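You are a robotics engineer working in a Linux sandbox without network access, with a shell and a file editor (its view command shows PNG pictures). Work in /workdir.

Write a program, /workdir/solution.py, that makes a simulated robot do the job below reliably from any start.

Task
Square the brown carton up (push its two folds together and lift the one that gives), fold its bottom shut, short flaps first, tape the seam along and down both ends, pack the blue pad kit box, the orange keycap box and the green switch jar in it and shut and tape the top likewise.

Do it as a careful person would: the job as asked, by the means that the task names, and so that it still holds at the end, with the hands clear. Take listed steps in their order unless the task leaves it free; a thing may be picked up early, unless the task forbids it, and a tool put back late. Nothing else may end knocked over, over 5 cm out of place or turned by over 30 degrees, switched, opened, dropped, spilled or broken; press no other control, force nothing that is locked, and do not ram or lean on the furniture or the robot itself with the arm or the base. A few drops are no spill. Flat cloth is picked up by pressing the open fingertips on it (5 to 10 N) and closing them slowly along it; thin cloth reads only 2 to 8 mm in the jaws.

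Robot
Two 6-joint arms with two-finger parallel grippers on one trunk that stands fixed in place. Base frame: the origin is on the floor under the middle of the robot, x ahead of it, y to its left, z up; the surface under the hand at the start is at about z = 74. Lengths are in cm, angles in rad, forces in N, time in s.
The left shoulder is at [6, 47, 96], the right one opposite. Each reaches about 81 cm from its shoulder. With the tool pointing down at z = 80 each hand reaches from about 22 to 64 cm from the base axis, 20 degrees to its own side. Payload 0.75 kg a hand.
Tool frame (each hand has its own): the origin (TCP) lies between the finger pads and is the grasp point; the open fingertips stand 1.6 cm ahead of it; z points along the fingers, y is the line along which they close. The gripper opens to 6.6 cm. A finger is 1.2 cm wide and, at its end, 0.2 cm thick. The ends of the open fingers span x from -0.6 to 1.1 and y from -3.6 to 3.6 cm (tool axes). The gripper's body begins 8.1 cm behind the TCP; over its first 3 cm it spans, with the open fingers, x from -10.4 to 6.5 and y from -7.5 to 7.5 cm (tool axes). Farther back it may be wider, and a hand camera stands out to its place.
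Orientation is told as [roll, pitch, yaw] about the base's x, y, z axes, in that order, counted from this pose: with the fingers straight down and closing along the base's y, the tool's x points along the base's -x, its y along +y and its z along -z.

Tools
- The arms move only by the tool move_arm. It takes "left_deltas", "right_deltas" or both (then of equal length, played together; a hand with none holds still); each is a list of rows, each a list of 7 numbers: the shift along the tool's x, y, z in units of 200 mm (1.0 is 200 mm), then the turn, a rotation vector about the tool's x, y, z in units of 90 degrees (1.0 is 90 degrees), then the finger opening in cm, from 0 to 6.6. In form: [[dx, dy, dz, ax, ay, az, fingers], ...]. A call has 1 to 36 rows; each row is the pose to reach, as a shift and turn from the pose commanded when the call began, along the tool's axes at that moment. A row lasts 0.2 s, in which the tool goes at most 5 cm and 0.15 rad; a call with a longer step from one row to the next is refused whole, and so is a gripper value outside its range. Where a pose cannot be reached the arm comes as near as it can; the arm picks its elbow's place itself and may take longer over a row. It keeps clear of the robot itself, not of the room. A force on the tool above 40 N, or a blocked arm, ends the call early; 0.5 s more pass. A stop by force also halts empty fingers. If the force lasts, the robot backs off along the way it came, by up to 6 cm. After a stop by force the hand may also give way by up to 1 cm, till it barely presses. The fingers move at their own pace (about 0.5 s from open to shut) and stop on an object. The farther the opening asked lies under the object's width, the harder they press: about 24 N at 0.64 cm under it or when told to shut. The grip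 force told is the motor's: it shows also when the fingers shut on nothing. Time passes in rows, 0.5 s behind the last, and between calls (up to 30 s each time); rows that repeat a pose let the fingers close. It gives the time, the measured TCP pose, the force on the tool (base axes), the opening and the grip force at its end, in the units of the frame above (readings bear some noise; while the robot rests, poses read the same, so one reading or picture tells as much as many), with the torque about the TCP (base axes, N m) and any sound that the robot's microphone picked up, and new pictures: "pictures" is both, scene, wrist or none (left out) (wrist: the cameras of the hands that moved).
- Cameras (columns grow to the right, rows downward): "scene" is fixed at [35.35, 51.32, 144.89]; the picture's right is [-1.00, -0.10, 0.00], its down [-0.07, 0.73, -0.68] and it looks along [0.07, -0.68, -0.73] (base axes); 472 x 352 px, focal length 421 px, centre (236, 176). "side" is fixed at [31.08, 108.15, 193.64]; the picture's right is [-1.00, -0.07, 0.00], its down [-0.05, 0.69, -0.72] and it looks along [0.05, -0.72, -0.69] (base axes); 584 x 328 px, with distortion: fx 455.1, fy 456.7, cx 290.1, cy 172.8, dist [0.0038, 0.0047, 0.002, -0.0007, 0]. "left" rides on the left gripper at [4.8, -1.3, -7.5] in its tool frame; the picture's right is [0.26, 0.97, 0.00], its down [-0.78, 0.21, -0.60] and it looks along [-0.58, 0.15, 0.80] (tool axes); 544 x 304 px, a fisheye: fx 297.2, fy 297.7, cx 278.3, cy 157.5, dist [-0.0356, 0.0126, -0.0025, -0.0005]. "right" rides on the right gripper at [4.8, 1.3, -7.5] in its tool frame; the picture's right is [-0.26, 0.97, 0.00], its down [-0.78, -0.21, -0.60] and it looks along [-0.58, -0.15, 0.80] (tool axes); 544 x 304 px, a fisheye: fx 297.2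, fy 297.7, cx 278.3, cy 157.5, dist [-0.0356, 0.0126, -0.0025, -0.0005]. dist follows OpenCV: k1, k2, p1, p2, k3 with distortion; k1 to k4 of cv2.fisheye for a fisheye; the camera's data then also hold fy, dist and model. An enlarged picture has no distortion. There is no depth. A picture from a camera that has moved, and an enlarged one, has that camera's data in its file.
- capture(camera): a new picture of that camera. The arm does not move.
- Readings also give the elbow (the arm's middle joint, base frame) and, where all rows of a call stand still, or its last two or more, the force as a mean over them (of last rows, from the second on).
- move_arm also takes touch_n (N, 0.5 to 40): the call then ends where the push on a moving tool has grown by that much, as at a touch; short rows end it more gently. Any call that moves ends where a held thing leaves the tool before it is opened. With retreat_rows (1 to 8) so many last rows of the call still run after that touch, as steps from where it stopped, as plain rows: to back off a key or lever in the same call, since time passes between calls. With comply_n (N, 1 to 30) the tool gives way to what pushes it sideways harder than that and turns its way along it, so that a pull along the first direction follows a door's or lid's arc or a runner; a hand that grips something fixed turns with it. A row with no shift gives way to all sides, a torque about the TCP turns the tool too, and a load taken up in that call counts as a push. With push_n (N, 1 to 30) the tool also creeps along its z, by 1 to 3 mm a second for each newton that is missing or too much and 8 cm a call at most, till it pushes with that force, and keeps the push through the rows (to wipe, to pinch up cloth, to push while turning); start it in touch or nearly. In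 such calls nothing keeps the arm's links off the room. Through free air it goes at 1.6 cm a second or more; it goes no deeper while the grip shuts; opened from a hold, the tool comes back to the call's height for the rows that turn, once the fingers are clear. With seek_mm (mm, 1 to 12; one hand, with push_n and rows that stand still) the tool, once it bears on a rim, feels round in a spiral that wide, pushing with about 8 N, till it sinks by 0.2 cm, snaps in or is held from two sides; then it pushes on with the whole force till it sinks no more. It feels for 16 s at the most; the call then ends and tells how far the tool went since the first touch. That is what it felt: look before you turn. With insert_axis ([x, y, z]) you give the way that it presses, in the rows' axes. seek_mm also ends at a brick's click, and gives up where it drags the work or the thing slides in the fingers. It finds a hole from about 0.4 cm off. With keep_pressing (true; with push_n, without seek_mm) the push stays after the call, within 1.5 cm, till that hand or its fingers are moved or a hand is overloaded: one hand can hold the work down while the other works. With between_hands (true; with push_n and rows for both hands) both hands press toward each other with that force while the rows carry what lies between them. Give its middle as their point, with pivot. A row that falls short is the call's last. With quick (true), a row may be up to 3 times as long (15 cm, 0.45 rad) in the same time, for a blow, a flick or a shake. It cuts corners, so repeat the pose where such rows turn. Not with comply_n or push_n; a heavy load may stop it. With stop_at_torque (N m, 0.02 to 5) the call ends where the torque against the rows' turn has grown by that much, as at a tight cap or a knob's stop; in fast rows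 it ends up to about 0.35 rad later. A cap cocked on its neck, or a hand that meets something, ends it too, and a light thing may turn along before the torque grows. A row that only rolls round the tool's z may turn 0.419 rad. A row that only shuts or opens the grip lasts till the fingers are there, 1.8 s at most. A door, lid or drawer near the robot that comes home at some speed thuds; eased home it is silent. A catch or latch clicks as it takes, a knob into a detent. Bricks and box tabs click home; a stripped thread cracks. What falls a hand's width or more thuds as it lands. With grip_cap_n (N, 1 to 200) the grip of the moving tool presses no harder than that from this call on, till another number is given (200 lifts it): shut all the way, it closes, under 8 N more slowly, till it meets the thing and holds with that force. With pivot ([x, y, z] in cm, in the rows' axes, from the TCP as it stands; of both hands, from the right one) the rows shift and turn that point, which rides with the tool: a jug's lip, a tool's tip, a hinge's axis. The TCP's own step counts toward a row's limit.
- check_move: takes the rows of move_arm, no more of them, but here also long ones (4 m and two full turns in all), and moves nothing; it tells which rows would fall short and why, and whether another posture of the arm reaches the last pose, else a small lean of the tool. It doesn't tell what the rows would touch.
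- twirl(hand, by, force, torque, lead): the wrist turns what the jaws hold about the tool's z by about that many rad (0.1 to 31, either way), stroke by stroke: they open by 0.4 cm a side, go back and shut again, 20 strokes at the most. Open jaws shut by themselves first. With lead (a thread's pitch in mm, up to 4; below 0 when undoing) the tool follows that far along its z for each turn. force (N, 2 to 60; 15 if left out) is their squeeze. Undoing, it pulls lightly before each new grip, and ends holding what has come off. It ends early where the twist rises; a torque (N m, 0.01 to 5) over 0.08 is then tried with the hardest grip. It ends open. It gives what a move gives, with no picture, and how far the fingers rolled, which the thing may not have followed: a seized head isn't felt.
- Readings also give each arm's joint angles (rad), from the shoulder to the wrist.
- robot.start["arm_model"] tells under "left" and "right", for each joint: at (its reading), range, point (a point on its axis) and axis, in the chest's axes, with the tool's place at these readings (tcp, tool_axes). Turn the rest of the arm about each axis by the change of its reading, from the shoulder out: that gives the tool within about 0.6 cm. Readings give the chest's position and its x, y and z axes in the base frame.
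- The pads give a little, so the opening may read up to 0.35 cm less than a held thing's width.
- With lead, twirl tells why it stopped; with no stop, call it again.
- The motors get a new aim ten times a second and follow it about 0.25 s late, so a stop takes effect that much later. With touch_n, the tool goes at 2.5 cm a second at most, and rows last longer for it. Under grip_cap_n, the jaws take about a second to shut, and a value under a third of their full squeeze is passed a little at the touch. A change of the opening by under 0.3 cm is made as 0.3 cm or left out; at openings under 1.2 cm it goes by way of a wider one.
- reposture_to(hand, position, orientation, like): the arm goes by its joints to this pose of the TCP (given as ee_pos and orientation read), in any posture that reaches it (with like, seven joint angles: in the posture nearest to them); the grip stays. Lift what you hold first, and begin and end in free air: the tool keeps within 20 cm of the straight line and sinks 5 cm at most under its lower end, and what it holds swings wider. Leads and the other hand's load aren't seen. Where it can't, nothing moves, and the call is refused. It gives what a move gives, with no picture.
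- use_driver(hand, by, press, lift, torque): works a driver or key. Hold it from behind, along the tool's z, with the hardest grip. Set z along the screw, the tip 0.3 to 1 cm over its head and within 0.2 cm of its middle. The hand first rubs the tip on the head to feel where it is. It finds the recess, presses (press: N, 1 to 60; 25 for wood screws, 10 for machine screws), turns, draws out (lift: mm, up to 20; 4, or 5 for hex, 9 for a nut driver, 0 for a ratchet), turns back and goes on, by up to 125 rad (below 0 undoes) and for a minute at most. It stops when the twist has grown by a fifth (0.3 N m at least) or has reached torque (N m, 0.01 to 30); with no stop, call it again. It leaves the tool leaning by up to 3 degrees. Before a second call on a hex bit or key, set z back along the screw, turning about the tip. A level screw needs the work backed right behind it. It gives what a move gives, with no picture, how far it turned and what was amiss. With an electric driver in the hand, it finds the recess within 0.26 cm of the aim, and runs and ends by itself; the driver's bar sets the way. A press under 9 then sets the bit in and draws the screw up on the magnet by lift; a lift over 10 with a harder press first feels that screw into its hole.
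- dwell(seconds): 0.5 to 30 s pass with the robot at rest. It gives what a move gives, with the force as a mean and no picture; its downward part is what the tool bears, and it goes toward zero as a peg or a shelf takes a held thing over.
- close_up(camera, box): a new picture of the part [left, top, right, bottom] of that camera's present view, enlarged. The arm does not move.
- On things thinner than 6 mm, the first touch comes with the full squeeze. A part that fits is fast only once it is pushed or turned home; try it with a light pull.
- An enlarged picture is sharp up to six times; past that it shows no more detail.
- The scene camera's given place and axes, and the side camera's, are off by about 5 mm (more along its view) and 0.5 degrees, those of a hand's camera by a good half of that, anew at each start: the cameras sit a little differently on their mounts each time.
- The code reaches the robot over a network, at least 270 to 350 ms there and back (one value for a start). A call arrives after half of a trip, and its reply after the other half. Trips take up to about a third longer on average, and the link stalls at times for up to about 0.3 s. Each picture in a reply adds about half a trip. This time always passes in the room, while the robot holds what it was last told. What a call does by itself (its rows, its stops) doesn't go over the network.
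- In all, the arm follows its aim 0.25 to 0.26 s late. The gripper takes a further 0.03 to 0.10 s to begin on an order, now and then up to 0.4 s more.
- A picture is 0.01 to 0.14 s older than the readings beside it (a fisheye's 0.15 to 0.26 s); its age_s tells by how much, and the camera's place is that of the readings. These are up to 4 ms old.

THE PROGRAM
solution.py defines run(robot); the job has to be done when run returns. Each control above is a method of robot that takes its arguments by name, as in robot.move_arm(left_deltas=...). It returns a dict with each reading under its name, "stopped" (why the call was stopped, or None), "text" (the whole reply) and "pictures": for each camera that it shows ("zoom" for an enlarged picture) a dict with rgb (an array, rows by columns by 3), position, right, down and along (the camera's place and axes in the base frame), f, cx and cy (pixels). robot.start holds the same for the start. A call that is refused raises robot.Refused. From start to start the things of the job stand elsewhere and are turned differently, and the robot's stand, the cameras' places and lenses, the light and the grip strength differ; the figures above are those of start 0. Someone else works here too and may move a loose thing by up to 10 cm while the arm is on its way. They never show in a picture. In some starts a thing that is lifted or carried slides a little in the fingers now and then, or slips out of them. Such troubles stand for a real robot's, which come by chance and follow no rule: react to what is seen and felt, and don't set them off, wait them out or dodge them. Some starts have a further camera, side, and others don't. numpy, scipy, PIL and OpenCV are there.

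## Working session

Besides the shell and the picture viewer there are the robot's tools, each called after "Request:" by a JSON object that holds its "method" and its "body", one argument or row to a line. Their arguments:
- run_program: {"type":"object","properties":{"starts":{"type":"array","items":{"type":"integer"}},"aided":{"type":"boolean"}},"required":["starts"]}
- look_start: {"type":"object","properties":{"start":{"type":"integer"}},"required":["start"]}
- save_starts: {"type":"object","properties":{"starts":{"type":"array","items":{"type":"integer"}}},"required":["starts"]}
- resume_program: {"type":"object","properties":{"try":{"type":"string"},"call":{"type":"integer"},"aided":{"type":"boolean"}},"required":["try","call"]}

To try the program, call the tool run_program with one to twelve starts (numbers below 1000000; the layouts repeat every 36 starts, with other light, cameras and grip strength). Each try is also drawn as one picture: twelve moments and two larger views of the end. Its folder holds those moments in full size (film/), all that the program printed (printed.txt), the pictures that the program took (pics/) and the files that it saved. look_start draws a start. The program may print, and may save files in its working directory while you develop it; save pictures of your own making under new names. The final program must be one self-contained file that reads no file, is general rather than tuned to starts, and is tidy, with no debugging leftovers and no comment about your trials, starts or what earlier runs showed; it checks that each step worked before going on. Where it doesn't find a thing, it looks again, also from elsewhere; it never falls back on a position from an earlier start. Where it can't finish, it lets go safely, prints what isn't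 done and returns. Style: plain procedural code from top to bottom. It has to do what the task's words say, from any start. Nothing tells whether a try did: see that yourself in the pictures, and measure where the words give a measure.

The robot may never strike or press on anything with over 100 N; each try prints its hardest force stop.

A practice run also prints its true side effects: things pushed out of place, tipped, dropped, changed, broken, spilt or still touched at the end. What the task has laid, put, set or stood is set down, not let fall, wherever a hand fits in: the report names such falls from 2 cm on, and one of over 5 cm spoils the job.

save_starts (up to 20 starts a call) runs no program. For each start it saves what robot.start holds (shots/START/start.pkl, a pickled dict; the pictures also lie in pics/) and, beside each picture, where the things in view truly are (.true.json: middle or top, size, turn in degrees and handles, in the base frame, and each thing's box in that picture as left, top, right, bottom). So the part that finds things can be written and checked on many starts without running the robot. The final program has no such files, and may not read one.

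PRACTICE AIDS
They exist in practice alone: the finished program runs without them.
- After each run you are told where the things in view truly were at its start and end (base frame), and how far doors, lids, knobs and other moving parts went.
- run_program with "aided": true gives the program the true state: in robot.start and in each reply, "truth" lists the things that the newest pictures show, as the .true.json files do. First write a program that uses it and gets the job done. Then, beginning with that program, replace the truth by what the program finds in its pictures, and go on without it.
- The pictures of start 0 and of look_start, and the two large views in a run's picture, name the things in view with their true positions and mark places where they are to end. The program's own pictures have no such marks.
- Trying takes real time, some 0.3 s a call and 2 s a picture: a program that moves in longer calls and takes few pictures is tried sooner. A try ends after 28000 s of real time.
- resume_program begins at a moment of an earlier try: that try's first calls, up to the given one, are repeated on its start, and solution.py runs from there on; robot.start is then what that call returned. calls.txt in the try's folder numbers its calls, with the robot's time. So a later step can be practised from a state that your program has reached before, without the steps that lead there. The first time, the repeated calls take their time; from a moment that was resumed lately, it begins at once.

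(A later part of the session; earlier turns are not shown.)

```bash
cd /workdir; sed -n 330,720p src/c_job.py
```

```text
def drag(c, u, goal, yaw, spots, top, above, press):
    """Presses the fingertips on these spots of the carton and slides it to goal, turning it by yaw."""
    def spot(hand, t, z):
        return at(c + t * (goal - c) + turn(UP, heading(u) + t * yaw) @ spots[hand], z)

    def touch(hand, t, z):
        return finger_on(hand, spot(hand, t, z), max((spot(hand, k, top) for k in (0, 1)), key=lambda p: np.linalg.norm(p - shoulder(hand))))

    over = {h: touch(h, 0, top + above) for h in spots}
    travel(**{h: (*within_reach(h, p + vec(0, 6 * SIDE[h], 2), r), 0) for h, (p, r, _) in over.items()})
    move(**{h: within_reach(h, p, r) for h, (p, r, _) in over.items()})
    settle(spots)
    move(**{h: touch(h, 0, top + 1.6) for h in spots}, step=0.8)
    bear_down(spots, press)
    st('press', spots)  #dev
    z = {h: (S['aim'][h][0] + S['aim'][h][1] @ vec(0.4, 0, 1.6))[2] for h in spots}
    move(**{h: [touch(h, t, z[h]) for t in (0.25, 0.5, 0.75, 1)] for h in spots}, step=1)
    st('dragged', spots)  #dev
    move(**{h: shifted(h, np.clip(at(S['aim'][h][0] - pose(h)[0], 0), -1, 1)) for h in spots}, step=0.5)
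    move(**{h: [(*pose(h), 0), within_reach(h, pose(h)[0] + 8 * UP, pose(h)[1])] for h in spots})


def drag_flat(c, u, goal, angle):
    """Slides the flat carton until it lies square before the robot at goal; or, out of the left hand's reach, half way there."""
    spots, yaw = {'left': vec(-7, -8, 0), 'right': vec(20, -5, 0)}, wrap(-90 - heading(u))
    spot = c + turn(UP, heading(u)) @ spots['left']
    if not reachable('left', *finger_on('left', spot, spot)[:2], 0.03):
        spots, yaw, goal = {'right': vec(7.5, 0, 0) - 3 * turn(UP, -heading(u)) @ unit(c - goal)}, 0, c + 8 * unit(goal - c)
    drag(c, u, goal, yaw, spots, TABLE + 2 * BOARD, 6.3 + WIDTH * sin(angle), 0.35)
    return goal, turn(UP, yaw) @ u


def fold_stop(c, u, push, height, lean=32, g=0.0):
    """The left hand's pose with its fingertips at the left fold."""
    n = np.cross(UP, u)
    r = axes(tan(lean) * u - UP, -n)
    return tip(c - 3 * n + (push - LENGTH / 2) * u + (height + g * sin(lean)) * UP, r, g, np.sign(r[2, 1]) * g / 2)


def right_fold(c, u, angle, push, press):
    return c - 3 * np.cross(UP, u) + (LENGTH / 2 + (WIDTH - press) * cos(angle) - push) * u + (BOARD + (WIDTH - press) * sin(angle)) * UP


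def pop_open(c, u, fork, prop):
    """Pushes the two folds together and lifts the right one. Each hand's lower finger is a foot that sets how high the other meets the fold."""
    r = axes(-tan(29) * u - UP, -np.cross(UP, u))
    lift = dict.fromkeys(HANDS, 0.0)

    def stop(push, height, lean=32):
        return fold_stop(c, u, push, height + lift['left'], lean, prop)

    def forked(p):
        return tip(p + lift['right'] * UP, r, fork, np.sign(r[2, 1]) * (fork / 2 + 0.2))

    def edge(out, height):
        return forked(right_fold(c, u, 0, -out, 0) + (height + fork / 2 + 0.2 - BOARD) * UP)

    def lever(*steps):
        """Gives the distance that is left between the hands."""
        move(left=[stop(min(p, 1.5), -0.2, np.clip(a - 10, 32, 43)) for a, p in steps], right=[forked(right_fold(c, u, a, p, a / 200)) for a, p in steps], step=0.7)
        return gap(pose('left'), pose('right'))[0]

    travel(left=stop(-2, 7), right=edge(2, 7))
    settle()
    move(left=stop(-2, 1.6), right=edge(2, 1.6), step=0.8)
    bear_down(HANDS, 0.42)
    table = {h: pose(h)[0][2] for h in HANDS}
    lift.update(left=table['left'] - stop(0, 0)[0][2], right=table['right'] - edge(0, 0)[0][2])
    log('lift', np.round(list(lift.values()), 2).tolist(), fork, prop)  #dev
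    low = dict.fromkeys(HANDS, 0.15)
    move(left=stop(-2, 0.8), right=edge(2, 0.8))
    for out in (1.9, 1.6, 1.2, 0.8, 0.3, -0.3):
        move(left=stop(-out, low['left']), right=edge(out, low['right']), step=0.5)
        for h in HANDS:
            hover = pose(h)[0][2] - table[h]
            low[h] += 0.15 if hover < 0.03 and out > 0.5 else min(0.14 - hover, 0)
    log('hover', [round(pose(h)[0][2] - table[h], 2) for h in HANDS], 'span', round(gap(pose('left'), pose('right'))[0], 2))  #dev
    move(left=[stop(p, low['left'] - 0.1) for p in (0.7, 1.1, 1.4, 1.7)], step=0.3,
         right=[edge(-0.9, low['right']), edge(-1.3, 1.7), edge(-1.9, 1.7), edge(-2.5, 1.7)])
    given = lever((14, 2.2)) - lever((22, 1.7), (35, 1.0))
    log('given', round(given, 2)); st('35'); note('35')  #dev
    if given > 0.6:
        lever((50, 0.5), (65, 0.3), (80, 0.3), (90, 0.2), (75, 0), (60, 0), (45, -0.3), (32, -1))
    else:
        lever((22, 1.2), (8, 1.0), (3, 0))
    move(left=shifted('left', -2 * u + 2 * UP), right=shifted('right', 3 * u + UP), step=0.8)


def bend_square(c, u, angle):
    """With the left fold stopped, the right hand goes astride the raised fold and bends the walls so far past square that they stay square."""
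    r = axes(-tan(35) * u - UP, -np.cross(UP, u))

    def astride(deg, push=0.0, press=0.0):
        g, back = np.interp(deg, (55, 90), (3.2, 4.5)), 3.35 - 2.2 * max(tan(deg - 90), 0)
        return tip(right_fold(c, u, deg, push, press) - back * u + BOARD * UP, r, g, np.sign(r[2, 1]) * g / 2)

    def clear(deg, push, rise=0.6):
        p, _, g = astride(deg, push)
        return p + rise * UP, r, g

    travel(left=fold_stop(c, u, -2, 7), right=clear(angle, -4, 5))
    settle()
    move(left=fold_stop(c, u, -2, 1.6), right=clear(angle, -4, 1), step=0.8)
    bear_down(['left'], 0.42)
    lift = pose('left')[0][2] - fold_stop(c, u, 0, 0)[0][2]
    steps = np.linspace(angle, 90, 7)
    move(left=fold_stop(c, u, -0.4, lift + 0.1), right=clear(angle, -0.6, 0.8), step=0.7)
    stopped = move(left=[fold_stop(c, u, 0.3, lift - 0.15, np.clip(a - 10, 32, 43)) for a in steps], right=[clear(a, 0.3) for a in steps], step=0.7)
    st('90', ['right']); note('90')  #dev
    if stopped or not bear_down(['right'], 0.5, 2.5):
        move(right=[clear(a, -1) for a in (80, 65, 50, 35)], step=1)
        move(left=shifted('left', -2 * u + 2 * UP), right=shifted('right', 4 * u + UP), step=1)
        return
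    press = astride(90)[0][2] - S['aim']['right'][0][2]
    log('press', round(press, 2))  #dev
    move(right=astride(95, 0, press), step=0.7)
    move(left=[fold_stop(c, u, -6, 3, 43), fold_stop(c, u, -16, 18, 43)])
    for a in range(100, 137, 6):
        move(right=astride(a, 0, press - 0.4 * (a > 115)), step=0.8)
    st('136', ['right']); note('136')  #dev
    wait(4)
    for a in range(130, 89, -8):
        move(right=astride(a, 0, press - 0.8), step=0.6)
    for by in (u + 1.5 * UP, 2 * u + 3.5 * UP):
        move(right=shifted('right', by), step=0.8)


def square(c, u, goal):
    """Makes a square tube of the flat carton; gives its place, direction and angle."""
    feet = [(1.3, 0), (1.55, 0), (1.05, 0), (1.3, 0.35), (1.8, 0), (0.8, 0.35), (1.3, 0)]
    for _ in range(20):
        c, u, angle, _ = find_tube(c, u)
        mark('tube')  #dev
        if 80 < angle < 104:
            return c, u, angle
        astray = max(np.linalg.norm(c - goal), abs(heading(u) + 90) / 2.5)
        if astray > (1.6 if angle < 9 else 5.5) and angle < 50:
            c, u = drag_flat(c, u, goal, angle)
        elif angle >= 9:
            bend_square(c, u, angle)
        elif feet:
            pop_open(c, u, *feet.pop(0))
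    raise Failed('the carton is not squared up')


def stand_up(c, u, angle):
    """Goes astride the lying tube's upper wall until the palm pushes it along, takes it and stands it bottom up on the work place."""
    w = np.cross(UP, u)
    r = axes(w, u)
    middle = c + 7.5 * cos(angle) * u + (BOARD + 7.5 * sin(angle)) * UP
    edge = c + 15 * cos(angle) * u + (BOARD * 1.5 + 15 * sin(angle)) * UP - (WALL / 2 + FLAP) * w
    travel(right=(*within_reach('right', at(c, 101) - 5 * w + 12 * u, axes(-UP, u - w)), OPEN))

    def enter(depth, rise=0.0):
        poses = [(edge + depth * w + (rise - (depth - 3) / 2 * tan(dip)) * UP, turn(-u, dip) @ r) for dip in range(0, 27, 2)]
        return next((p for p in poses if reachable('right', *p)), poses[-1])

    if move(right=[enter(-3.5, 6)] + [enter(d, 0.6) for d in (-3.5, -1, 2, 3.5, 5, 7, 9, 10.6)], step=1.5):
        return move(right=[enter(-3.5, 0.6), enter(-3.5, 8)], step=1.5)
    fingers(0, ['right'])
    st('pinch', ['right'])  #dev
    place, f, _ = work_place('bottom')
    via, yaw = vec(37, -11, TABLE), wrap(heading(-f) - heading(u))

    def carry(p, height, pitch, spin=0.0):
        m = turn(UP, spin) @ turn(-u, pitch)
        return at(p, TABLE + height) + m @ (edge + 8.6 * w - middle), m @ r

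    path = [carry(middle + 2 * w + t * (via - middle - 2 * w), h, a) for t, h, a in ((0, 9.9, 0), (0.4, 14.4, 15), (0.8, 17, 35), (1, 17.8, 55), (1, 17.4, 75), (1, 15.7, 90))]
    path += [carry(via, 15.4, 90, t * yaw) for t in (0.33, 0.66, 1)] + [carry(place, 15.4, 90, yaw)]
    for _ in range(3):
        if move(right=path, step=2) and opening('right') > 0.1:
            path = [shifted('right', vec(2, 0, 1))] + path[np.argmin([gap(p, pose('right'))[1] for p in path]):]
        else:
            break
    move(right=carry(place, WALL / 2 + FLAP - 0.3, 90, yaw), step=0.7)
    fingers(3, ['right'])
    move(right=shifted('right', 13 * UP))


def shift_carton(c, f, top, goal, g):
    """Takes the open carton by its right long flap and wall and sets it down where it should stand."""
    def grip(p, f, rise):
        return at(p, top + FLAP - BOARD - 7.5 + rise) - (WIDTH + BOARD) / 2 * np.cross(UP, f), axes(-UP, -f)

    travel(right=(*within_reach('right', *grip(c, f, 12)), OPEN))
    settle(['right'])
    move(right=[within_reach('right', *grip(c, f, 8)), grip(c, f, 0)], step=1.5)
    fingers(0, ['right'])
    move(right=[grip(c, f, 1.2), grip(goal, g, 1.2), grip(goal, g, -0.2)], step=1)
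    fingers(4, ['right'])
    move(right=within_reach('right', *grip(goal, g, 13)))


# ---------------------------------------------------------------- flaps

def flap_pose(hand, c, f, top, long, angle, radius, g, lean, back, rise=0.0):
    """The hand's pose that has its outer fingertip on a flap, leaning outward and toward the shoulder; and the flap's own way."""
    inward = -SIDE[hand] * np.cross(UP, f) if long else SIDE[hand] * f
    x = -f if long else SIDE[hand] * np.cross(UP, f)
    hinge = at(c, top - BOARD * (1 if long else 2)) - (WIDTH if long else LENGTH) / 2 * inward
    along, out = sin(angle) * inward + cos(angle) * UP, sin(angle) * UP - cos(angle) * inward
    for more in range(0, 21, 2):
        r = axes(tan(lean) * inward - tan(back + more) * x - UP, x)
        p = tip(hinge + radius * along + BOARD * out + rise * UP, r, abs(g), -np.sign(r[:, 1] @ inward) * g / 2)
        if stretch(hand, *p[:2]) < REACH:
            break
    return p, along


def both(step):
    return step if isinstance(step, dict) else dict.fromkeys(HANDS, step)


def flap_moves(place, steps, step=1.0):
    return move(**{h: [flap_pose(h, *place, *both(s)[h])[0] for s in steps] for h in both(steps[0])}, step=step)


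def flap_approach(place, first):
    """Comes in along each flap, which lies a good twenty degrees inside of its first step, and from above."""
    paths = {}
    for h, s in both(first).items():
        (p, r, g), _ = flap_pose(h, *place, *s)
        along = flap_pose(h, *place, min(s[0] + 22, 0), *s[1:])[1]
        paths[h] = [(p + 3 * along + (1.5 + 2 * np.hypot(*along[:2]) + 1.5 * (s[2] < 0)) * UP, r, g), (p + 3 * along, r, g), (p, r, g)]
    travel(**{h: path[0] for h, path in paths.items()})
    move(**paths, step=1.5)
    settle()


def flap_push(place, steps):
    """Pushes flaps through these steps, making up for what each arm trails; tells whether they went freely."""
    trail = {h: np.zeros(3) for h in HANDS}
    for step in map(both, steps):
        goals = {h: flap_pose(h, *place, *s) for h, s in step.items()}
        for _ in range(3):
            stopped = move(**{h: (p - trail[h], r, g) for h, ((p, r, g), _) in goals.items()}, step=0.7)
            flap_note(step, place) if DEV.get('flaps') else None  #dev
            if stopped or any(opening(h) > abs(s[2]) + 0.8 or held_up(h) > 3.5 for h, s in step.items()):
                log('  flap blocked'); flap_note(step, place); zoom('blocked', at(place[0], place[2] + 2), 17)  #dev
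                return False
            behind = 0
            for h, ((p, _, _), along) in goals.items():
                miss = trail[h] + 0.8 * (pose(h)[0] - p)
                miss -= (miss @ along) * along * (step[h][0] < 100)
                miss *= min(1, 3 / max(np.linalg.norm(miss), 1e-6))
                behind = max(behind, np.linalg.norm(miss - trail[h]) * (step[h][0] < 60))
                trail[h] = miss
            if behind < 0.5:
                break
    return True


def flap_leave():
    move(**{h: (*pose(h), 4.5) for h in HANDS}, step=1.5)
    move(**{h: within_reach(h, at(pose(h)[0], 103), pose(h)[1]) for h in HANDS}, step=1.5)


SHORT_STEPS = [(-24, 5, 5, 8, 24), (5, 5, 4.4, 14, 24), (20, 5, 4.4, 17, 23), (36, 5, 4.4, 21, 20), (54, 5, 4.4, 26, 15),
               (72, 5, 4.4, 29, 10), (90, 5, 4.4, 30, 7), (98, 4.8, 2.6, 27, 6), (108, 4.6, 0, 22, 6), (122, 4.5, 0, 15, 5),
               (133, 4.4, 0, 11, 5), (142, 4.3, 0, 7, 5), (149, 4.3, 0, 5, 5), (155, 4.3, 0, 4, 5)]
LONG_STEPS = [(-35, 5.2, 4.8, 28, 0), (-15, 5, 4.4, 28, 0), (5, 5.2, 4.2, 30, 0), (15, 5.2, 4.2, 32, 0), (25, 5.2, 4.2, 36, 0), (36, 5.2, 4.2, 40, 0),
              (48, 5.1, 4.2, 46, 0), (62, 5, 3.6, 51, 0), (78, 4.8, 2.6, 50, 0), (93, 4.8, 1.6, 46, 0)]
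LONG_HOLD = (94, 4, 0, 42, 0)
LONG_RELEASE = [(70, 5, 1.6, 44, 0), (45, 5.2, 1.6, 42, 0), (30, 5.5, 1.6, 42, 0, 5)]


def fold_shorts(c, f, top, now, most):
    """Folds the short flaps in and creases them, bent past flat, so that they stay down."""
    place = (c, f, top, False)
    steps = [{h: max((t for t in SHORT_STEPS if t[0] <= min(s[0], most[h]))) for h in HANDS} for s in SHORT_STEPS if s[0] > min(min(now) - 35, 60)]
    flap_approach(place, {h: (min(s[0], angle - 24), *s[1:]) for (h, s), angle in zip(steps[0].items(), now)})
    if not flap_push(place, steps[1:] + steps[-1:]):
        return flap_leave()
    flap_moves(place, [(120, 4.3, 0, 14, 5), (90, 4.5, 0, 14, 8), (60, 5, 0, 14, 14), (60, 5, 0, 14, 26, 8)], 1.5)


def long_start(now):
    return min(now, 0) - 22, 5.2, 4.8, 28, 0


def long_steps(now):
    """The steps that bring a long flap from this angle to flat."""
    return [s for s in LONG_STEPS if s[0] > now - 10]


def fold_longs(c, f, top, now):
    """Folds and creases both long flaps at once."""
    place = (c, f, top, True)
    flap_approach(place, dict(zip(HANDS, map(long_start, now))))
    if not flap_push(place, long_steps(min(*now, 0)) + LONG_STEPS[-1:]):
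        return flap_leave()
    flap_moves(place, LONG_RELEASE, 1.5)


def fold_longs_in_turn(c, f, top, now):
    """The left hand, astride its long flap, keeps the near short flap down while the right folds the other; then it folds its own."""
    place, now = (c - 5 * f, f, top, True), np.minimum(now, 0)
    flap_approach(place, {'left': (now[0] - 22, 5.5, OPEN, 12, 5), 'right': long_start(now[1])})
    astride = (0, -1.4, 5.8, 10, 5)
    steps = [{'left': (-65, 2.3, OPEN, 12, 5)}, {'left': astride}] + [{'left': astride, 'right': s} for s in long_steps(now[1])[:-1] + [LONG_HOLD]]
    if not flap_push(place, steps):
        return flap_leave()
    flap_moves(place, [{'left': s} for s in ((-70, 2, OPEN, 12, 5), (-45, 5.5, OPEN, 15, 5), (-38, 5, 4.8, 28, 0))], 1.5)
    if not flap_push(place, [{'left': s} for s in long_steps(-8) + LONG_STEPS[-1:]]):
        return flap_leave()
    flap_moves(place, LONG_RELEASE, 1.5)


def fold_last_long(c, f, top, now):
    """One hand presses its flap shut and so keeps the carton in place while the other folds the flap that still stands."""
    place, (hand, other) = (c, f, top, True), [HANDS[k] for k in np.argsort(now)]
    flap_approach(place, {hand: long_start(min(now)), other: long_steps(20)[0]})
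    if not flap_push(place, [{other: s} for s in long_steps(40)[:-1] + [LONG_HOLD, (99, *LONG_HOLD[1:])]]):
        return flap_leave()
    if not flap_push(place, [{hand: s} for s in long_steps(min(*now, 0)) + LONG_STEPS[-1:]]):
        return flap_leave()
    flap_moves(place, LONG_RELEASE, 1.5)


def spread_longs(c, f, top):
    """Hooks the long flaps from inside and bends them outward to make room for the hand."""
    place = (c, f, top, True)
    flap_approach(place, (24, 5.2, -OPEN, 8, 8))
    flap_push(place, [(angle, 5.2, -OPEN, 8, 8) for angle in (0, -12, -24, -36, -50, -64)])
    note('spread')  #dev
    flap_moves(place, [(-45, 5.2, -OPEN, 8, 8), (-15, 5.5, -OPEN, 8, 8), (-15, 5.5, -OPEN, 8, 8, 8)], 1.5)


# ---------------------------------------------------------------- taping

def gun_path(c, nose):
    """From the lying gun's handle up to where it has swung against the hand, which lies back on the way to keep the gun nearly level."""
    tcp = at(c, TABLE + 2.9) + turn(UP, heading(nose)) @ GUN_GRIP
    options = sorted(((yaw, roll) for yaw in range(-10, 11, 2) for roll in range(-6, 7, 2)), key=np.linalg.norm)
    for back in range(35, -1, -5):
        for yaw, roll in options:
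            r = turn(UP, yaw) @ turn(nose, roll) @ axes(-UP, nose)
            path = [(at(tcp + 5 * (a / 62) ** 2 * nose, TABLE + 20.85 * sin(a + 8)), turn(np.cross(nose, UP), back * a / (62 - back)) @ r)
                    for a in np.linspace(0, 62 - back, 5)]
            path.append((path[-1][0] + UP, path[-1][1]))
            q = np.array([joints('right', *p) for p in path + [(path[-1][0] + 12 * UP, path[-1][1]), (tcp + 9 * UP, r)]])
            if np.ptp(q[:, 5]) < 1.2 and np.abs(q[:, 5]).max() < HIGH[5] - 0.06 and q[:, 4].min() > 0.2:
                return path
    raise Failed('the tape gun is out of reach')


def gun_pose(c, f, top, a, h, lean, across=0.0):
    """The right hand's pose that has the roller a along the seam and h over it, the gun leaning toward the robot as nearly so as the arm reaches."""
    l, (roller, gun) = np.cross(UP, f), S['gun']
    turns = [turn(l, -lean - more) @ np.column_stack([-UP, f, -l]) @ gun.T for more in sorted(range(-12, 13), key=abs)]
    poses = [(at(c, top + h) + a * f + across * l - r @ roller, r) for r in turns]
    return min(poses, key=lambda p: max(stretch('right', *p), REACH + 0.4))


def roller_at(c, f, top):
    """How far the roller is along the seam, and how high over it."""
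    p, r = pose('right')
    return np.array([f, UP]) @ (p + r @ S['gun'][0] - at(c, top))


def holding_gun():
    return 1.6 < opening('right') < 2.8 and S['grip']['right'] == 0 and S['reply']['right_grasp_force'] > 3


def grip_gun(c, nose, side, path):
    """Comes down behind the path's start, looking at the gun on the way, and grips its handle loosely; gives the path as corrected, or None."""
    travel(right=(path[0][0] + 14 * UP, path[0][1], OPEN))
    across = np.cross(UP, nose)
    for height in (10, 4):
        move(right=(path[0][0] + height * UP, path[0][1]))
        settle(['right'])
        seen = see_gun(*look('right'), [np.r_[c[:2], heading(nose)]], 4.5 if side else 3, side, True)
        told_gun(seen and seen[1:])  #dev
        if not seen or np.linalg.norm(seen[1] - c) > 4.3:
            return None
        shift = (seen[1] - c + (path[0][0] - c) @ nose * (seen[2] - nose)) @ across * across
        shift += (0 if side else 0.5) * np.clip((seen[1] - c) @ nose - 0.2, -1.6, 1.6) * nose
        c, path = c + shift, [(p + shift, r) for p, r in path]
    (p, r), g = path[0], 5 + abs(sin(side))
    behind = p - (0 if side else 2) * nose
    if not move(right=[(behind + 3.5 * UP, r, g), (behind, r), (p, r)], step=1):
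        fingers(0, ['right'], grip_cap_n=10)
    return path if 1.6 < opening('right') < 3.8 else None


def release_gun():
    fingers(5.5, ['right'], grip_cap_n=200)
    move(right=within_reach('right', *shifted('right', 9 * UP)[:2]))
```

```bash
cd /workdir; cat src/a_motion.py; cat src/d_main.py; cat src/devhead.py; cat src/t_x.py
```

```text
"""Squares a flat carton up, shuts and tapes its bottom, packs three things in it, and shuts and tapes its top.

Lengths are in cm and angles in degrees, but for joint angles. A pose is a position and a matrix of tool axes; a way point adds the fingers' opening.
Of the lying carton, c is the middle of the wall that it lies on and u that wall's direction, from the left fold to the right one.
Of the standing carton, c is the middle of its foot, f the direction of its seam, away from the robot, and l the direction to the left.
"""
import cv2
import numpy as np
from scipy.optimize import least_squares
from scipy.spatial import ConvexHull
from scipy.spatial.transform import Rotation as Rot

TABLE = 74.0
OPEN = 6.6
HANDS = ('left', 'right')
SIDE = {'left': 1, 'right': -1}
UP = np.array([0.0, 0.0, 1.0])
DOWN_AXES = np.diag([-1.0, 1.0, -1.0])
LAG = np.array([0.0045, 0.007, 0.008, 0.003, 0.002, 0.002])
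LOW = np.array([-3.05, -1.815, 0.035, -3.05, 0.0, -3.05])
HIGH = np.array([3.05, 1.22, 3.1, 3.05, 2.2, 3.05])
REACH = 58.5
HAND_HULL = np.array([(x, y, z) for x in (-6, -11.3) for y in (-2.2, 2.2) for z in (-9.5, -13.8)]
                     + [(x, y, z) for x in (-2, 2) for y in (-7.5, 7.5) for z in (-8.1, -11.3)]
                     + [(6.3, y, z) for y in (-2, 2) for z in (-7.3, -9.4)] + [(0, 0, 1.6)])
LENGTH, WIDTH, WALL, FLAP, BOARD, LID = 22.0, 15.0, 10.1, 7.7, 0.35, 1.0
ITEMS = {'blue pad kit box': (13.0, 5.4, 3.8), 'orange keycap box': (12.0, 4.8, 2.6), 'green switch jar': (5.0, 5.0, 4.5)}
GUN_GRIP, GUN_ROLL, GUN_ROLLER = np.array([(-5.3, -1.75, 0), (3.55, 0.9, 0), (14.1, -5.0, 0)])
S = {}


class Failed(Exception):
    """A step that could not be done."""


def need(ok, what):
    if not ok:
        raise Failed(what)


# ---------------------------------------------------------------- geometry

def vec(*a):
    return np.array(a, float)


def unit(v):
    v = np.asarray(v, float)
    return v / np.linalg.norm(v)


def at(p, z):
    return vec(p[0], p[1], z)


def sin(deg):
    return np.sin(np.radians(deg))


def cos(deg):
    return np.cos(np.radians(deg))


def tan(deg):
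    return np.tan(np.radians(deg))


def way(deg):
    return vec(cos(deg), sin(deg), 0)


def heading(v):
    return np.degrees(np.arctan2(v[1], v[0]))


def wrap(deg, period=360):
    return (deg + period / 2) % period - period / 2


def turn(axis, deg):
    return Rot.from_rotvec(unit(axis) * np.radians(deg)).as_matrix()


def axes(z, x):
    z = unit(z)
    y = unit(np.cross(z, x))
    return np.column_stack([np.cross(y, z), y, z])


def tip(p, r, g=None, y=0.0):
    """The way point that puts the fingers' end, y across from their middle, at p."""
    return p - r @ vec(0.4, y, 1.6), r, g


def blend(a, b, t):
    return a[0] + t * (b[0] - a[0]), a[1] @ Rot.from_rotvec(t * Rot.from_matrix(a[1].T @ b[1]).as_rotvec()).as_matrix()


def gap(a, b):
    return np.linalg.norm(a[0] - b[0]), Rot.from_matrix(a[1].T @ b[1]).magnitude()


# ---------------------------------------------------------------- arms

def shoulder(hand):
    return vec(6, 47 * SIDE[hand], 96)


def forward(hand, q):
    """The tool's pose at these angles of waist, shoulder, elbow, forearm, wrist and tool."""
    base = Rot.from_euler('Z', -SIDE[hand] * q[0])
    fore = base * Rot.from_euler('Y', q[1] + q[2] - np.pi / 2)
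    m = (fore * Rot.from_euler('XYX', [-SIDE[hand] * q[3], q[4], -SIDE[hand] * q[5]])).as_matrix()
    upper = (base * Rot.from_euler('Y', q[1] + 0.196)).apply(vec(0, 0, 30.58))
    return shoulder(hand) + upper + fore.apply(vec(30, 0, 0)) + 20 * m[:, 0], np.column_stack([-m[:, 2], m[:, 1], m[:, 0]])


def stretch(hand, p, r):
    return np.linalg.norm(p - 20 * r[:, 2] - shoulder(hand))


def joints(hand, p, r):
    w = p - 20 * r[:, 2] - shoulder(hand)
    az = np.arctan2(w[1], w[0])
    a, b = 30.58, 30.0
    d = min(np.linalg.norm(w), a + b - 1e-3)
    lean = np.pi / 2 - np.arcsin(unit(w)[2]) - np.arccos((a * a + d * d - b * b) / (2 * a * d))
    bend = np.pi - np.arccos((a * a + b * b - d * d) / (2 * a * b))
    fore = Rot.from_euler('ZY', [az, lean + bend - np.pi / 2]).as_matrix()
    q = Rot.from_matrix(fore.T @ np.column_stack([r[:, 2], r[:, 1], -r[:, 0]])).as_euler('XYX')
    return vec(-SIDE[hand] * az, lean - 0.196, bend + 0.196, -SIDE[hand] * q[0], q[1], -SIDE[hand] * q[2])


def reachable(hand, p, r, margin=0.1):
    q, hull = joints(hand, p, r), p + HAND_HULL @ r.T
    off_platform = np.all((hull[:, 0] > 21) | (hull[:, 2] > 85))
    return bool(stretch(hand, p, r) <= REACH and off_platform and np.all((q > LOW + margin) & (q < HIGH - margin)))


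def within_reach(hand, p, r):
    """The pose, leant toward the arm's shoulder as far as it has to be."""
    axis = np.cross(UP, shoulder(hand) - p)
    return next((p, turn(axis, lean) @ r) for lean in range(0, 41, 2) if stretch(hand, p, turn(axis, lean) @ r) < REACH or lean == 40)


def pose(hand):
    return reading(S['reply'], hand)


def reading(reply, hand):
    return vec(*reply[hand + '_ee_pos']), Rot.from_euler('xyz', reply[hand + '_orientation']).as_matrix() @ DOWN_AXES


def opening(hand):
    return S['reply'][hand + '_opening']


def lead(hand, p, r):
    """The command that brings the soft arm to this pose: each joint is led by the lag of its friction."""
    q = joints(hand, p, r)
    S['sense'][hand] = np.clip(S['sense'][hand] + (q - joints(hand, *S['aim'][hand])) / 0.003, -1, 1)
    S['aim'][hand] = (p, r)
    a, b = forward(hand, q), forward(hand, q + LAG * S['sense'][hand] + S['bias'][hand])
    S['cmd'][hand] = (p + b[0] - a[0], b[1] @ a[1].T @ r)
    return S['cmd'][hand]


def move(left=None, right=None, step=3.0, spin=0.11, **options):
    """Plays way points (position, axes, opening; None keeps a value) in step; tells why it stopped, if it did."""
    paths = {h: p if isinstance(p, list) else [p] for h, p in zip(HANDS, (left, right)) if p is not None}
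    rows = {h: [] for h in paths}
    last = {h: (*S['aim'][h], S['grip'][h]) for h in paths}
    for i in range(max(map(len, paths.values()))):
        goal = {}
        for h, path in paths.items():
            point = (*path[min(i, len(path) - 1)], None)
            goal[h] = tuple(last[h][k] if point[k] is None else point[k] for k in range(3))
        gaps = np.max([gap(last[h], goal[h]) for h in paths], axis=0)
        n = int(max(1, np.ceil(gaps[0] / step - 1e-6), np.ceil(gaps[1] / spin - 1e-6)))
        for h in paths:
            rows[h] += [(*blend(last[h], goal[h], k / n), goal[h][2]) for k in range(1, n + 1)]
        last = goal
    for i in range(0, max(map(len, rows.values())), 36):
        deltas = {h + '_deltas': [] for h in paths}
        for h in paths:
            p0, r0 = S['cmd'][h]
            for p, r, S['grip'][h] in rows[h][i:i + 36]:
                before, goal = S['cmd'][h], lead(h, p, r)
                p, r = S['cmd'][h] = blend(before, goal, 1 / max(1, *(gap(before, goal) / vec(4.8, 0.146))))
                row = np.r_[r0.T @ (p - p0) / 20, Rot.from_matrix(r0.T @ r).as_rotvec() / (np.pi / 2), S['grip'][h]]
                deltas[h + '_deltas'].append(row.tolist())
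        reply = S['reply'] = S['robot'].move_arm(**deltas, **options)
        S['rips'] += reply['text'].count(' rip')
        if reply['stopped'] or 'out of reach' in reply['text']:
            for h in paths:
                S['aim'][h], S['sense'][h] = pose(h), np.zeros(6)
                lead(h, *pose(h))
            return reply['stopped'] or 'out of reach'
    return None


def shifted(hand, by, g=None):
    p, r = S['aim'][hand]
    return p + by, r, g


def fingers(g, hands, **options):
    move(**{h: [(None, None, g)] * 2 for h in hands}, **options)


def wait(seconds):
    while seconds > 0:
        S['reply'] = S['robot'].dwell(seconds=float(np.clip(seconds, 0.5, 30)))
        seconds -= 30


def swing(hand, p, r, g=None):
    """A path through free air on which the joints turn evenly."""
    a, b = joints(hand, *S['aim'][hand]), joints(hand, p, r)
    return [(*forward(hand, a + t * (b - a)), g) for t in np.linspace(0, 1, 7)[1:]]


def travel(**goals):
    """Goes through free air, and goes on where only the arm's reach has held it back."""
    for _ in range(3):
        stopped = move(**{h: swing(h, *goal) for h, goal in goals.items()}, step=3.8)
        if stopped != 'out of reach' or all(gap(pose(h), goal)[0] < 2 for h, goal in goals.items()):
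            break
    return stopped


def reposture(hand, p, r):
    """Goes by the joints; afterwards the commanded pose is known exactly."""
    S['aim'][hand], S['sense'][hand] = (p, r), np.zeros(6)
    p, r = lead(hand, p, r)
    try:
        S['reply'] = S['robot'].reposture_to(hand=hand, position=p.tolist(), like=np.insert(joints(hand, p, r), 2, 0).tolist(),
                                             orientation=Rot.from_matrix(r @ DOWN_AXES).as_euler('xyz').tolist())
    except S['robot'].Refused:
        S['aim'][hand] = pose(hand)
        lead(hand, *pose(hand))


def settle(hands=HANDS):
    """In free air: trims each arm's sag until it rests where it is aimed."""
    for _ in range(3):
        off = [h for h in hands if gap(pose(h), S['aim'][h])[0] > 0.15]
        if not off:
            return
        for h in off:
            miss = np.clip(joints(h, *S['aim'][h]) - joints(h, *pose(h)), -0.015, 0.015) * vec(1, 1, 1, 0, 1, 0)
            back = miss * S['sense'][h] < 0
            S['bias'][h] = np.clip(S['bias'][h] + np.where(back, 0.5, 0.9) * miss, -0.04, 0.04)
            S['sense'][h] = np.where(back & (abs(miss) > 0.002), np.sign(miss), S['sense'][h])
        move(**{h: (None, None) for h in off})


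def held_up(hand):
    """How far the hand is kept above its aim."""
    return pose(hand)[0][2] - S['aim'][hand][0][2]


def bear_down(hands, press, most=3.5):
    """Lowers the hands in small steps until they no longer follow and are kept up by press; tells whether they are."""
    lag = dict.fromkeys(hands, 0.5)
    for _ in range(int(most / 0.25)):
        before = {h: pose(h)[0][2] for h in hands if held_up(h) - lag[h] < press}
        if not before or move(**{h: shifted(h, -0.25 * UP) for h in before}):
            return True
        lag.update({h: held_up(h) for h in before if before[h] - pose(h)[0][2] > 0.13})
    return False


def go_clear(**goals):
    """Lifts the hands above everything on the table and takes them, open, to these poses."""
    low = {h: within_reach(h, at(S['aim'][h][0], 104), S['aim'][h][1]) for h in goals if S['aim'][h][0][2] < 103}
    if low:
        move(**low)
    travel(**{h: (*goal, OPEN) for h, goal in goals.items()})
    for h in goals:
        reposture(h, *goals[h])


def rest(*hands):
    go_clear(**{h: (vec(27, 30 * SIDE[h] - 3, 108), axes(-UP, way(150 * SIDE[h]))) for h in hands})


def look_pose(hand, eye, target):
    """The pose that has the hand's camera at eye, with the target between its open fingers."""
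    place, lens = S['mount'][hand]
    r = axes(target - eye, -UP) @ axes(lens[:, 2] - 0.14 * lens[:, 1], vec(1, 0, 0)).T
    return eye - r @ place, r


def begin(robot):
    S.update(robot=robot, reply=robot.start, cmd={}, aim={}, grip={}, sense={}, mount={}, white={}, items={}, flaws=[], rips=0)
    S['bias'] = dict.fromkeys(HANDS, vec(0, -0.002, -0.006, 0, 0, 0))
    S['error'] = dict.fromkeys(HANDS + ('scene',), np.zeros(6))
    S['doubt'] = dict.fromkeys(HANDS, vec(2.5, 2.5, 2.5, 0.4, 0.4, 0.4)) | {'scene': np.full(6, 0.3)}
    for h in HANDS:
        (p, r), picture = pose(h), robot.start['pictures'][h]
        S['mount'][h] = (r.T @ (picture['position'] - p), r.T @ np.column_stack([picture[k] for k in ('right', 'down', 'along')]))
    for h in HANDS:
        S['grip'][h] = float(np.clip(opening(h), 0, OPEN))
        reposture(h, pose(h)[0], DOWN_AXES)


# ---------------------------------------------------------------- the job

def job():
    c, u = survey()
    goal = squaring_place(*S['home'])
    rest('right')
    clear_room(work_room(c, u, goal), outline(c, u, -11, 26, -13, 13))
    mark('cleared')  #dev
    c, f = tape_end('bottom', *shut_end('bottom', *erect(c, u, goal)))
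    c, f, top, _ = stand_ready('top', *turn_over(c, f))
    mark('flipped')  #dev
    spread_longs(c, f, top)
    mark('spread')  #dev
    c, f, flaps = pack(c, f, top)
    tape_end('top', *shut_end('top', c, f, top, flaps))


def let_go():
    """Puts the tape gun back, sets down whatever else a hand still holds, and takes both hands clear."""
    try:
        if 'gun' in S and holding_gun():
            return_gun()
    except Failed as trouble:
        S['flaws'].append(str(trouble))
    for h in HANDS:
        if S['grip'][h] == 0 and opening(h) > 0.2:
            bear_down([h], 0.5, 30)
            fingers(OPEN, [h], grip_cap_n=200)
    rest(*HANDS)


def run(robot):
    robot = start(robot)  #dev
    #final begin(robot)
    try:
        job()
    except Exception as trouble:
        import traceback; isinstance(trouble, Failed) or log('CRASH', traceback.format_exc()[-900:])  #dev
        S['flaws'].append(f'{trouble}, and the steps after that are not done')
    let_go()
    log('END', S['flaws'])  #dev
    print('Not done: ' + '; '.join(S['flaws']) if S['flaws'] else 'The carton is packed, shut and taped.')
import os, glob, pickle
from PIL import Image
np.set_printoptions(precision=1, suppress=True, linewidth=200)
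DEV = {'n': 0, 'log': None, 'cam': {}, 'warn': set()}
def log(*a):
    if DEV['log'] is None: DEV['log'] = open('log.txt', 'w')
    print(*a, file=DEV['log'], flush=True)
def save(pic, name):
    DEV['n'] += 1
    Image.fromarray(pic['rgb']).save(f"s{DEV['n']:02d}_{str(name).replace(' ','_')}.png")
def zoom(name, p, half=25, cam='side'):
    rb = S['robot']
    if not S.get('side', 1): cam = 'scene'
    if cam not in DEV['cam']: DEV['cam'][cam] = rb.capture(camera=cam)['pictures'][cam]
    c = DEV['cam'][cam]; d = np.asarray(p, float) - c['position']; z = d @ c['along']
    u = np.array([c['cx'] + c['f'] * (d @ c['right']) / z, c['cy'] + c['f'] * (d @ c['down']) / z]); H, W = c['rgb'].shape[:2]
    h = min(half * c['f'] / z, H / 2); w = h * W / H
    u[0] = np.clip(u[0], w, W - w); u[1] = np.clip(u[1], h, H - h)
    save(rb.close_up(camera=cam, box=[int(u[0] - w), int(u[1] - h), int(u[0] + w), int(u[1] + h)])['pictures']['zoom'], name)
def shot(name, cam):
    r = S['robot'].capture(camera=cam); save(r['pictures'][cam], name); return r
def st(name='', hands=HANDS):
    r = S['reply']
    for h in hands:
        p, R = pose(h)
        log(f"  {name} {h[0]} p={p} err={p - S['aim'][h][0]} F={np.round(r[h + '_ft_force'])} o={r[h + '_opening']} g={r[h + '_grasp_force']}")
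class Spy:
    def __init__(s, rb): s.rb = rb; s.start = rb.start; s.Refused = rb.Refused; s.n = 0
    def __getattr__(s, name):
        f = getattr(s.rb, name)
        def g(**k):
            s.n += 1
            r = f(**k)
            for l in (r.get('text') or '').split('\n'):
                if 'out of reach' in l or 'heard' in l or 'left the' in l: log('  TEXT', s.n, l[:160])
            if r.get('stopped'): log('  STOPPED', s.n, r['stopped'][:110])
            return r
        return g
def mark(name):
    os.makedirs('state', exist_ok=True)
    pickle.dump({k: v for k, v in S.items() if k != 'robot'} | {'reply': {a: b for a, b in S['reply'].items() if a != 'pictures'}}, open(f"state/{S['robot'].n}.pkl", 'wb'))
    log(f"== {name} call {S['robot'].n} t={S['reply']['clock']:.0f}")
def start(robot, run=None, call=0):
    rb = Spy(robot)
    if run is None: begin(rb); S['side'] = 'side' in rb.start['pictures']; S['T'] = {}
    else:
        S.update(pickle.load(open(glob.glob(f'/workdir/runs/{run}*/state/{call}.pkl')[0], 'rb'))); S['robot'] = rb; rb.n = call
    S.setdefault('rips', 0)
    S['aided'] = 'truth' in rb.start
    return rb
HULL = np.array([(x, y, z) for x in (-6, -11.3) for y in (-2.2, 2.2) for z in (-9.5, -13.8)] + [(x, y, z) for x in (-2, 2) for y in (-7.5, 7.5) for z in (-8.1, -11.3)]
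    + [(6.3, y, z) for y in (-2, 2) for z in (-7.3, -9.4)] + [(0, 0, 1.6)] + [(x, y, z) for x in (-2.3, 2.3) for y in (-2.3, 2.3) for z in (-15, -22)])
def platform(h, p, r):
    P = p + HULL @ r.T
    return np.maximum(P[:, 0] - 19.9, P[:, 2] - 84).min()
_lead = lead
def lead(h, p, r):
    q, d = joints(h, p, r), stretch(h, p, r)
    bad = [i for i in range(6) if q[i] < LOW[i] + .05 or q[i] > HIGH[i] - .05] + (['far'] if d > 59.3 else [])
    bad += ['body'] if platform(h, p, r) < -1.5 else []
    key = (h, tuple(bad), S['robot'].n)
    if bad and key not in DEV['warn']: DEV['warn'].add(key); log('  LIMIT', S['robot'].n, h, bad, p, np.round(q, 2).tolist(), round(d, 1))
    return _lead(h, p, r)

def resume(robot):
    """Finds the saved state that belongs to this moment; gives the robot and the mark's name."""
    n = os.getcwd().split('start')[-1]
    for d in sorted(glob.glob(f'/workdir/runs/*_start{n}'), reverse=True):
        if d == os.getcwd() or not os.path.exists(d + '/log.txt'): continue
        for l in open(d + '/log.txt'):
            if l.startswith('== ') and abs(float(l.split('t=')[1]) - robot.start['clock']) < 7:
                w = l.split(); rb = start(robot, d.split('/')[-1], int(w[3])); log('resumed', d[-12:], l.strip()); return rb, w[1]


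def run(robot):
    found = resume(robot) if 'truth' in robot.start and robot.start['clock'] > 470 else None
    DEV['zoom'] = 1
    try:
        if found:
            x = S['carton']; end = 'bottom' if x[8] < 45 else 'top'
            tape_end(end, at(x, TABLE), way(x[2]), work_place(end)[2], x[4:8])
        else:
            robot.start['pictures'] = {h: robot.capture(camera=h)['pictures'][h] for h in HANDS + ('side',)}
            start(robot); S['edge'] = 33; DEV['flaps'] = 1
            c, f, top = work_place('bottom')
            c, f, flaps, _ = find_standing(c + vec(0, 4, 0), f, top, vec(85, 85, 30, 0))
            c, f, flaps, _ = find_standing(c, f, top, vec(85, 85, 30, 0))
            fold_last_long(c, f, top, flaps[2:])
            c, f, flaps, _ = find_standing(c, f, top, vec(85, 85, 50, 50))
            slide_in_place('bottom', c, f, [flaps])
        log('END', S['flaws'])
    except Exception as trouble:
        import traceback; log('FAILED', trouble if isinstance(trouble, Failed) else traceback.format_exc()[-900:])
```

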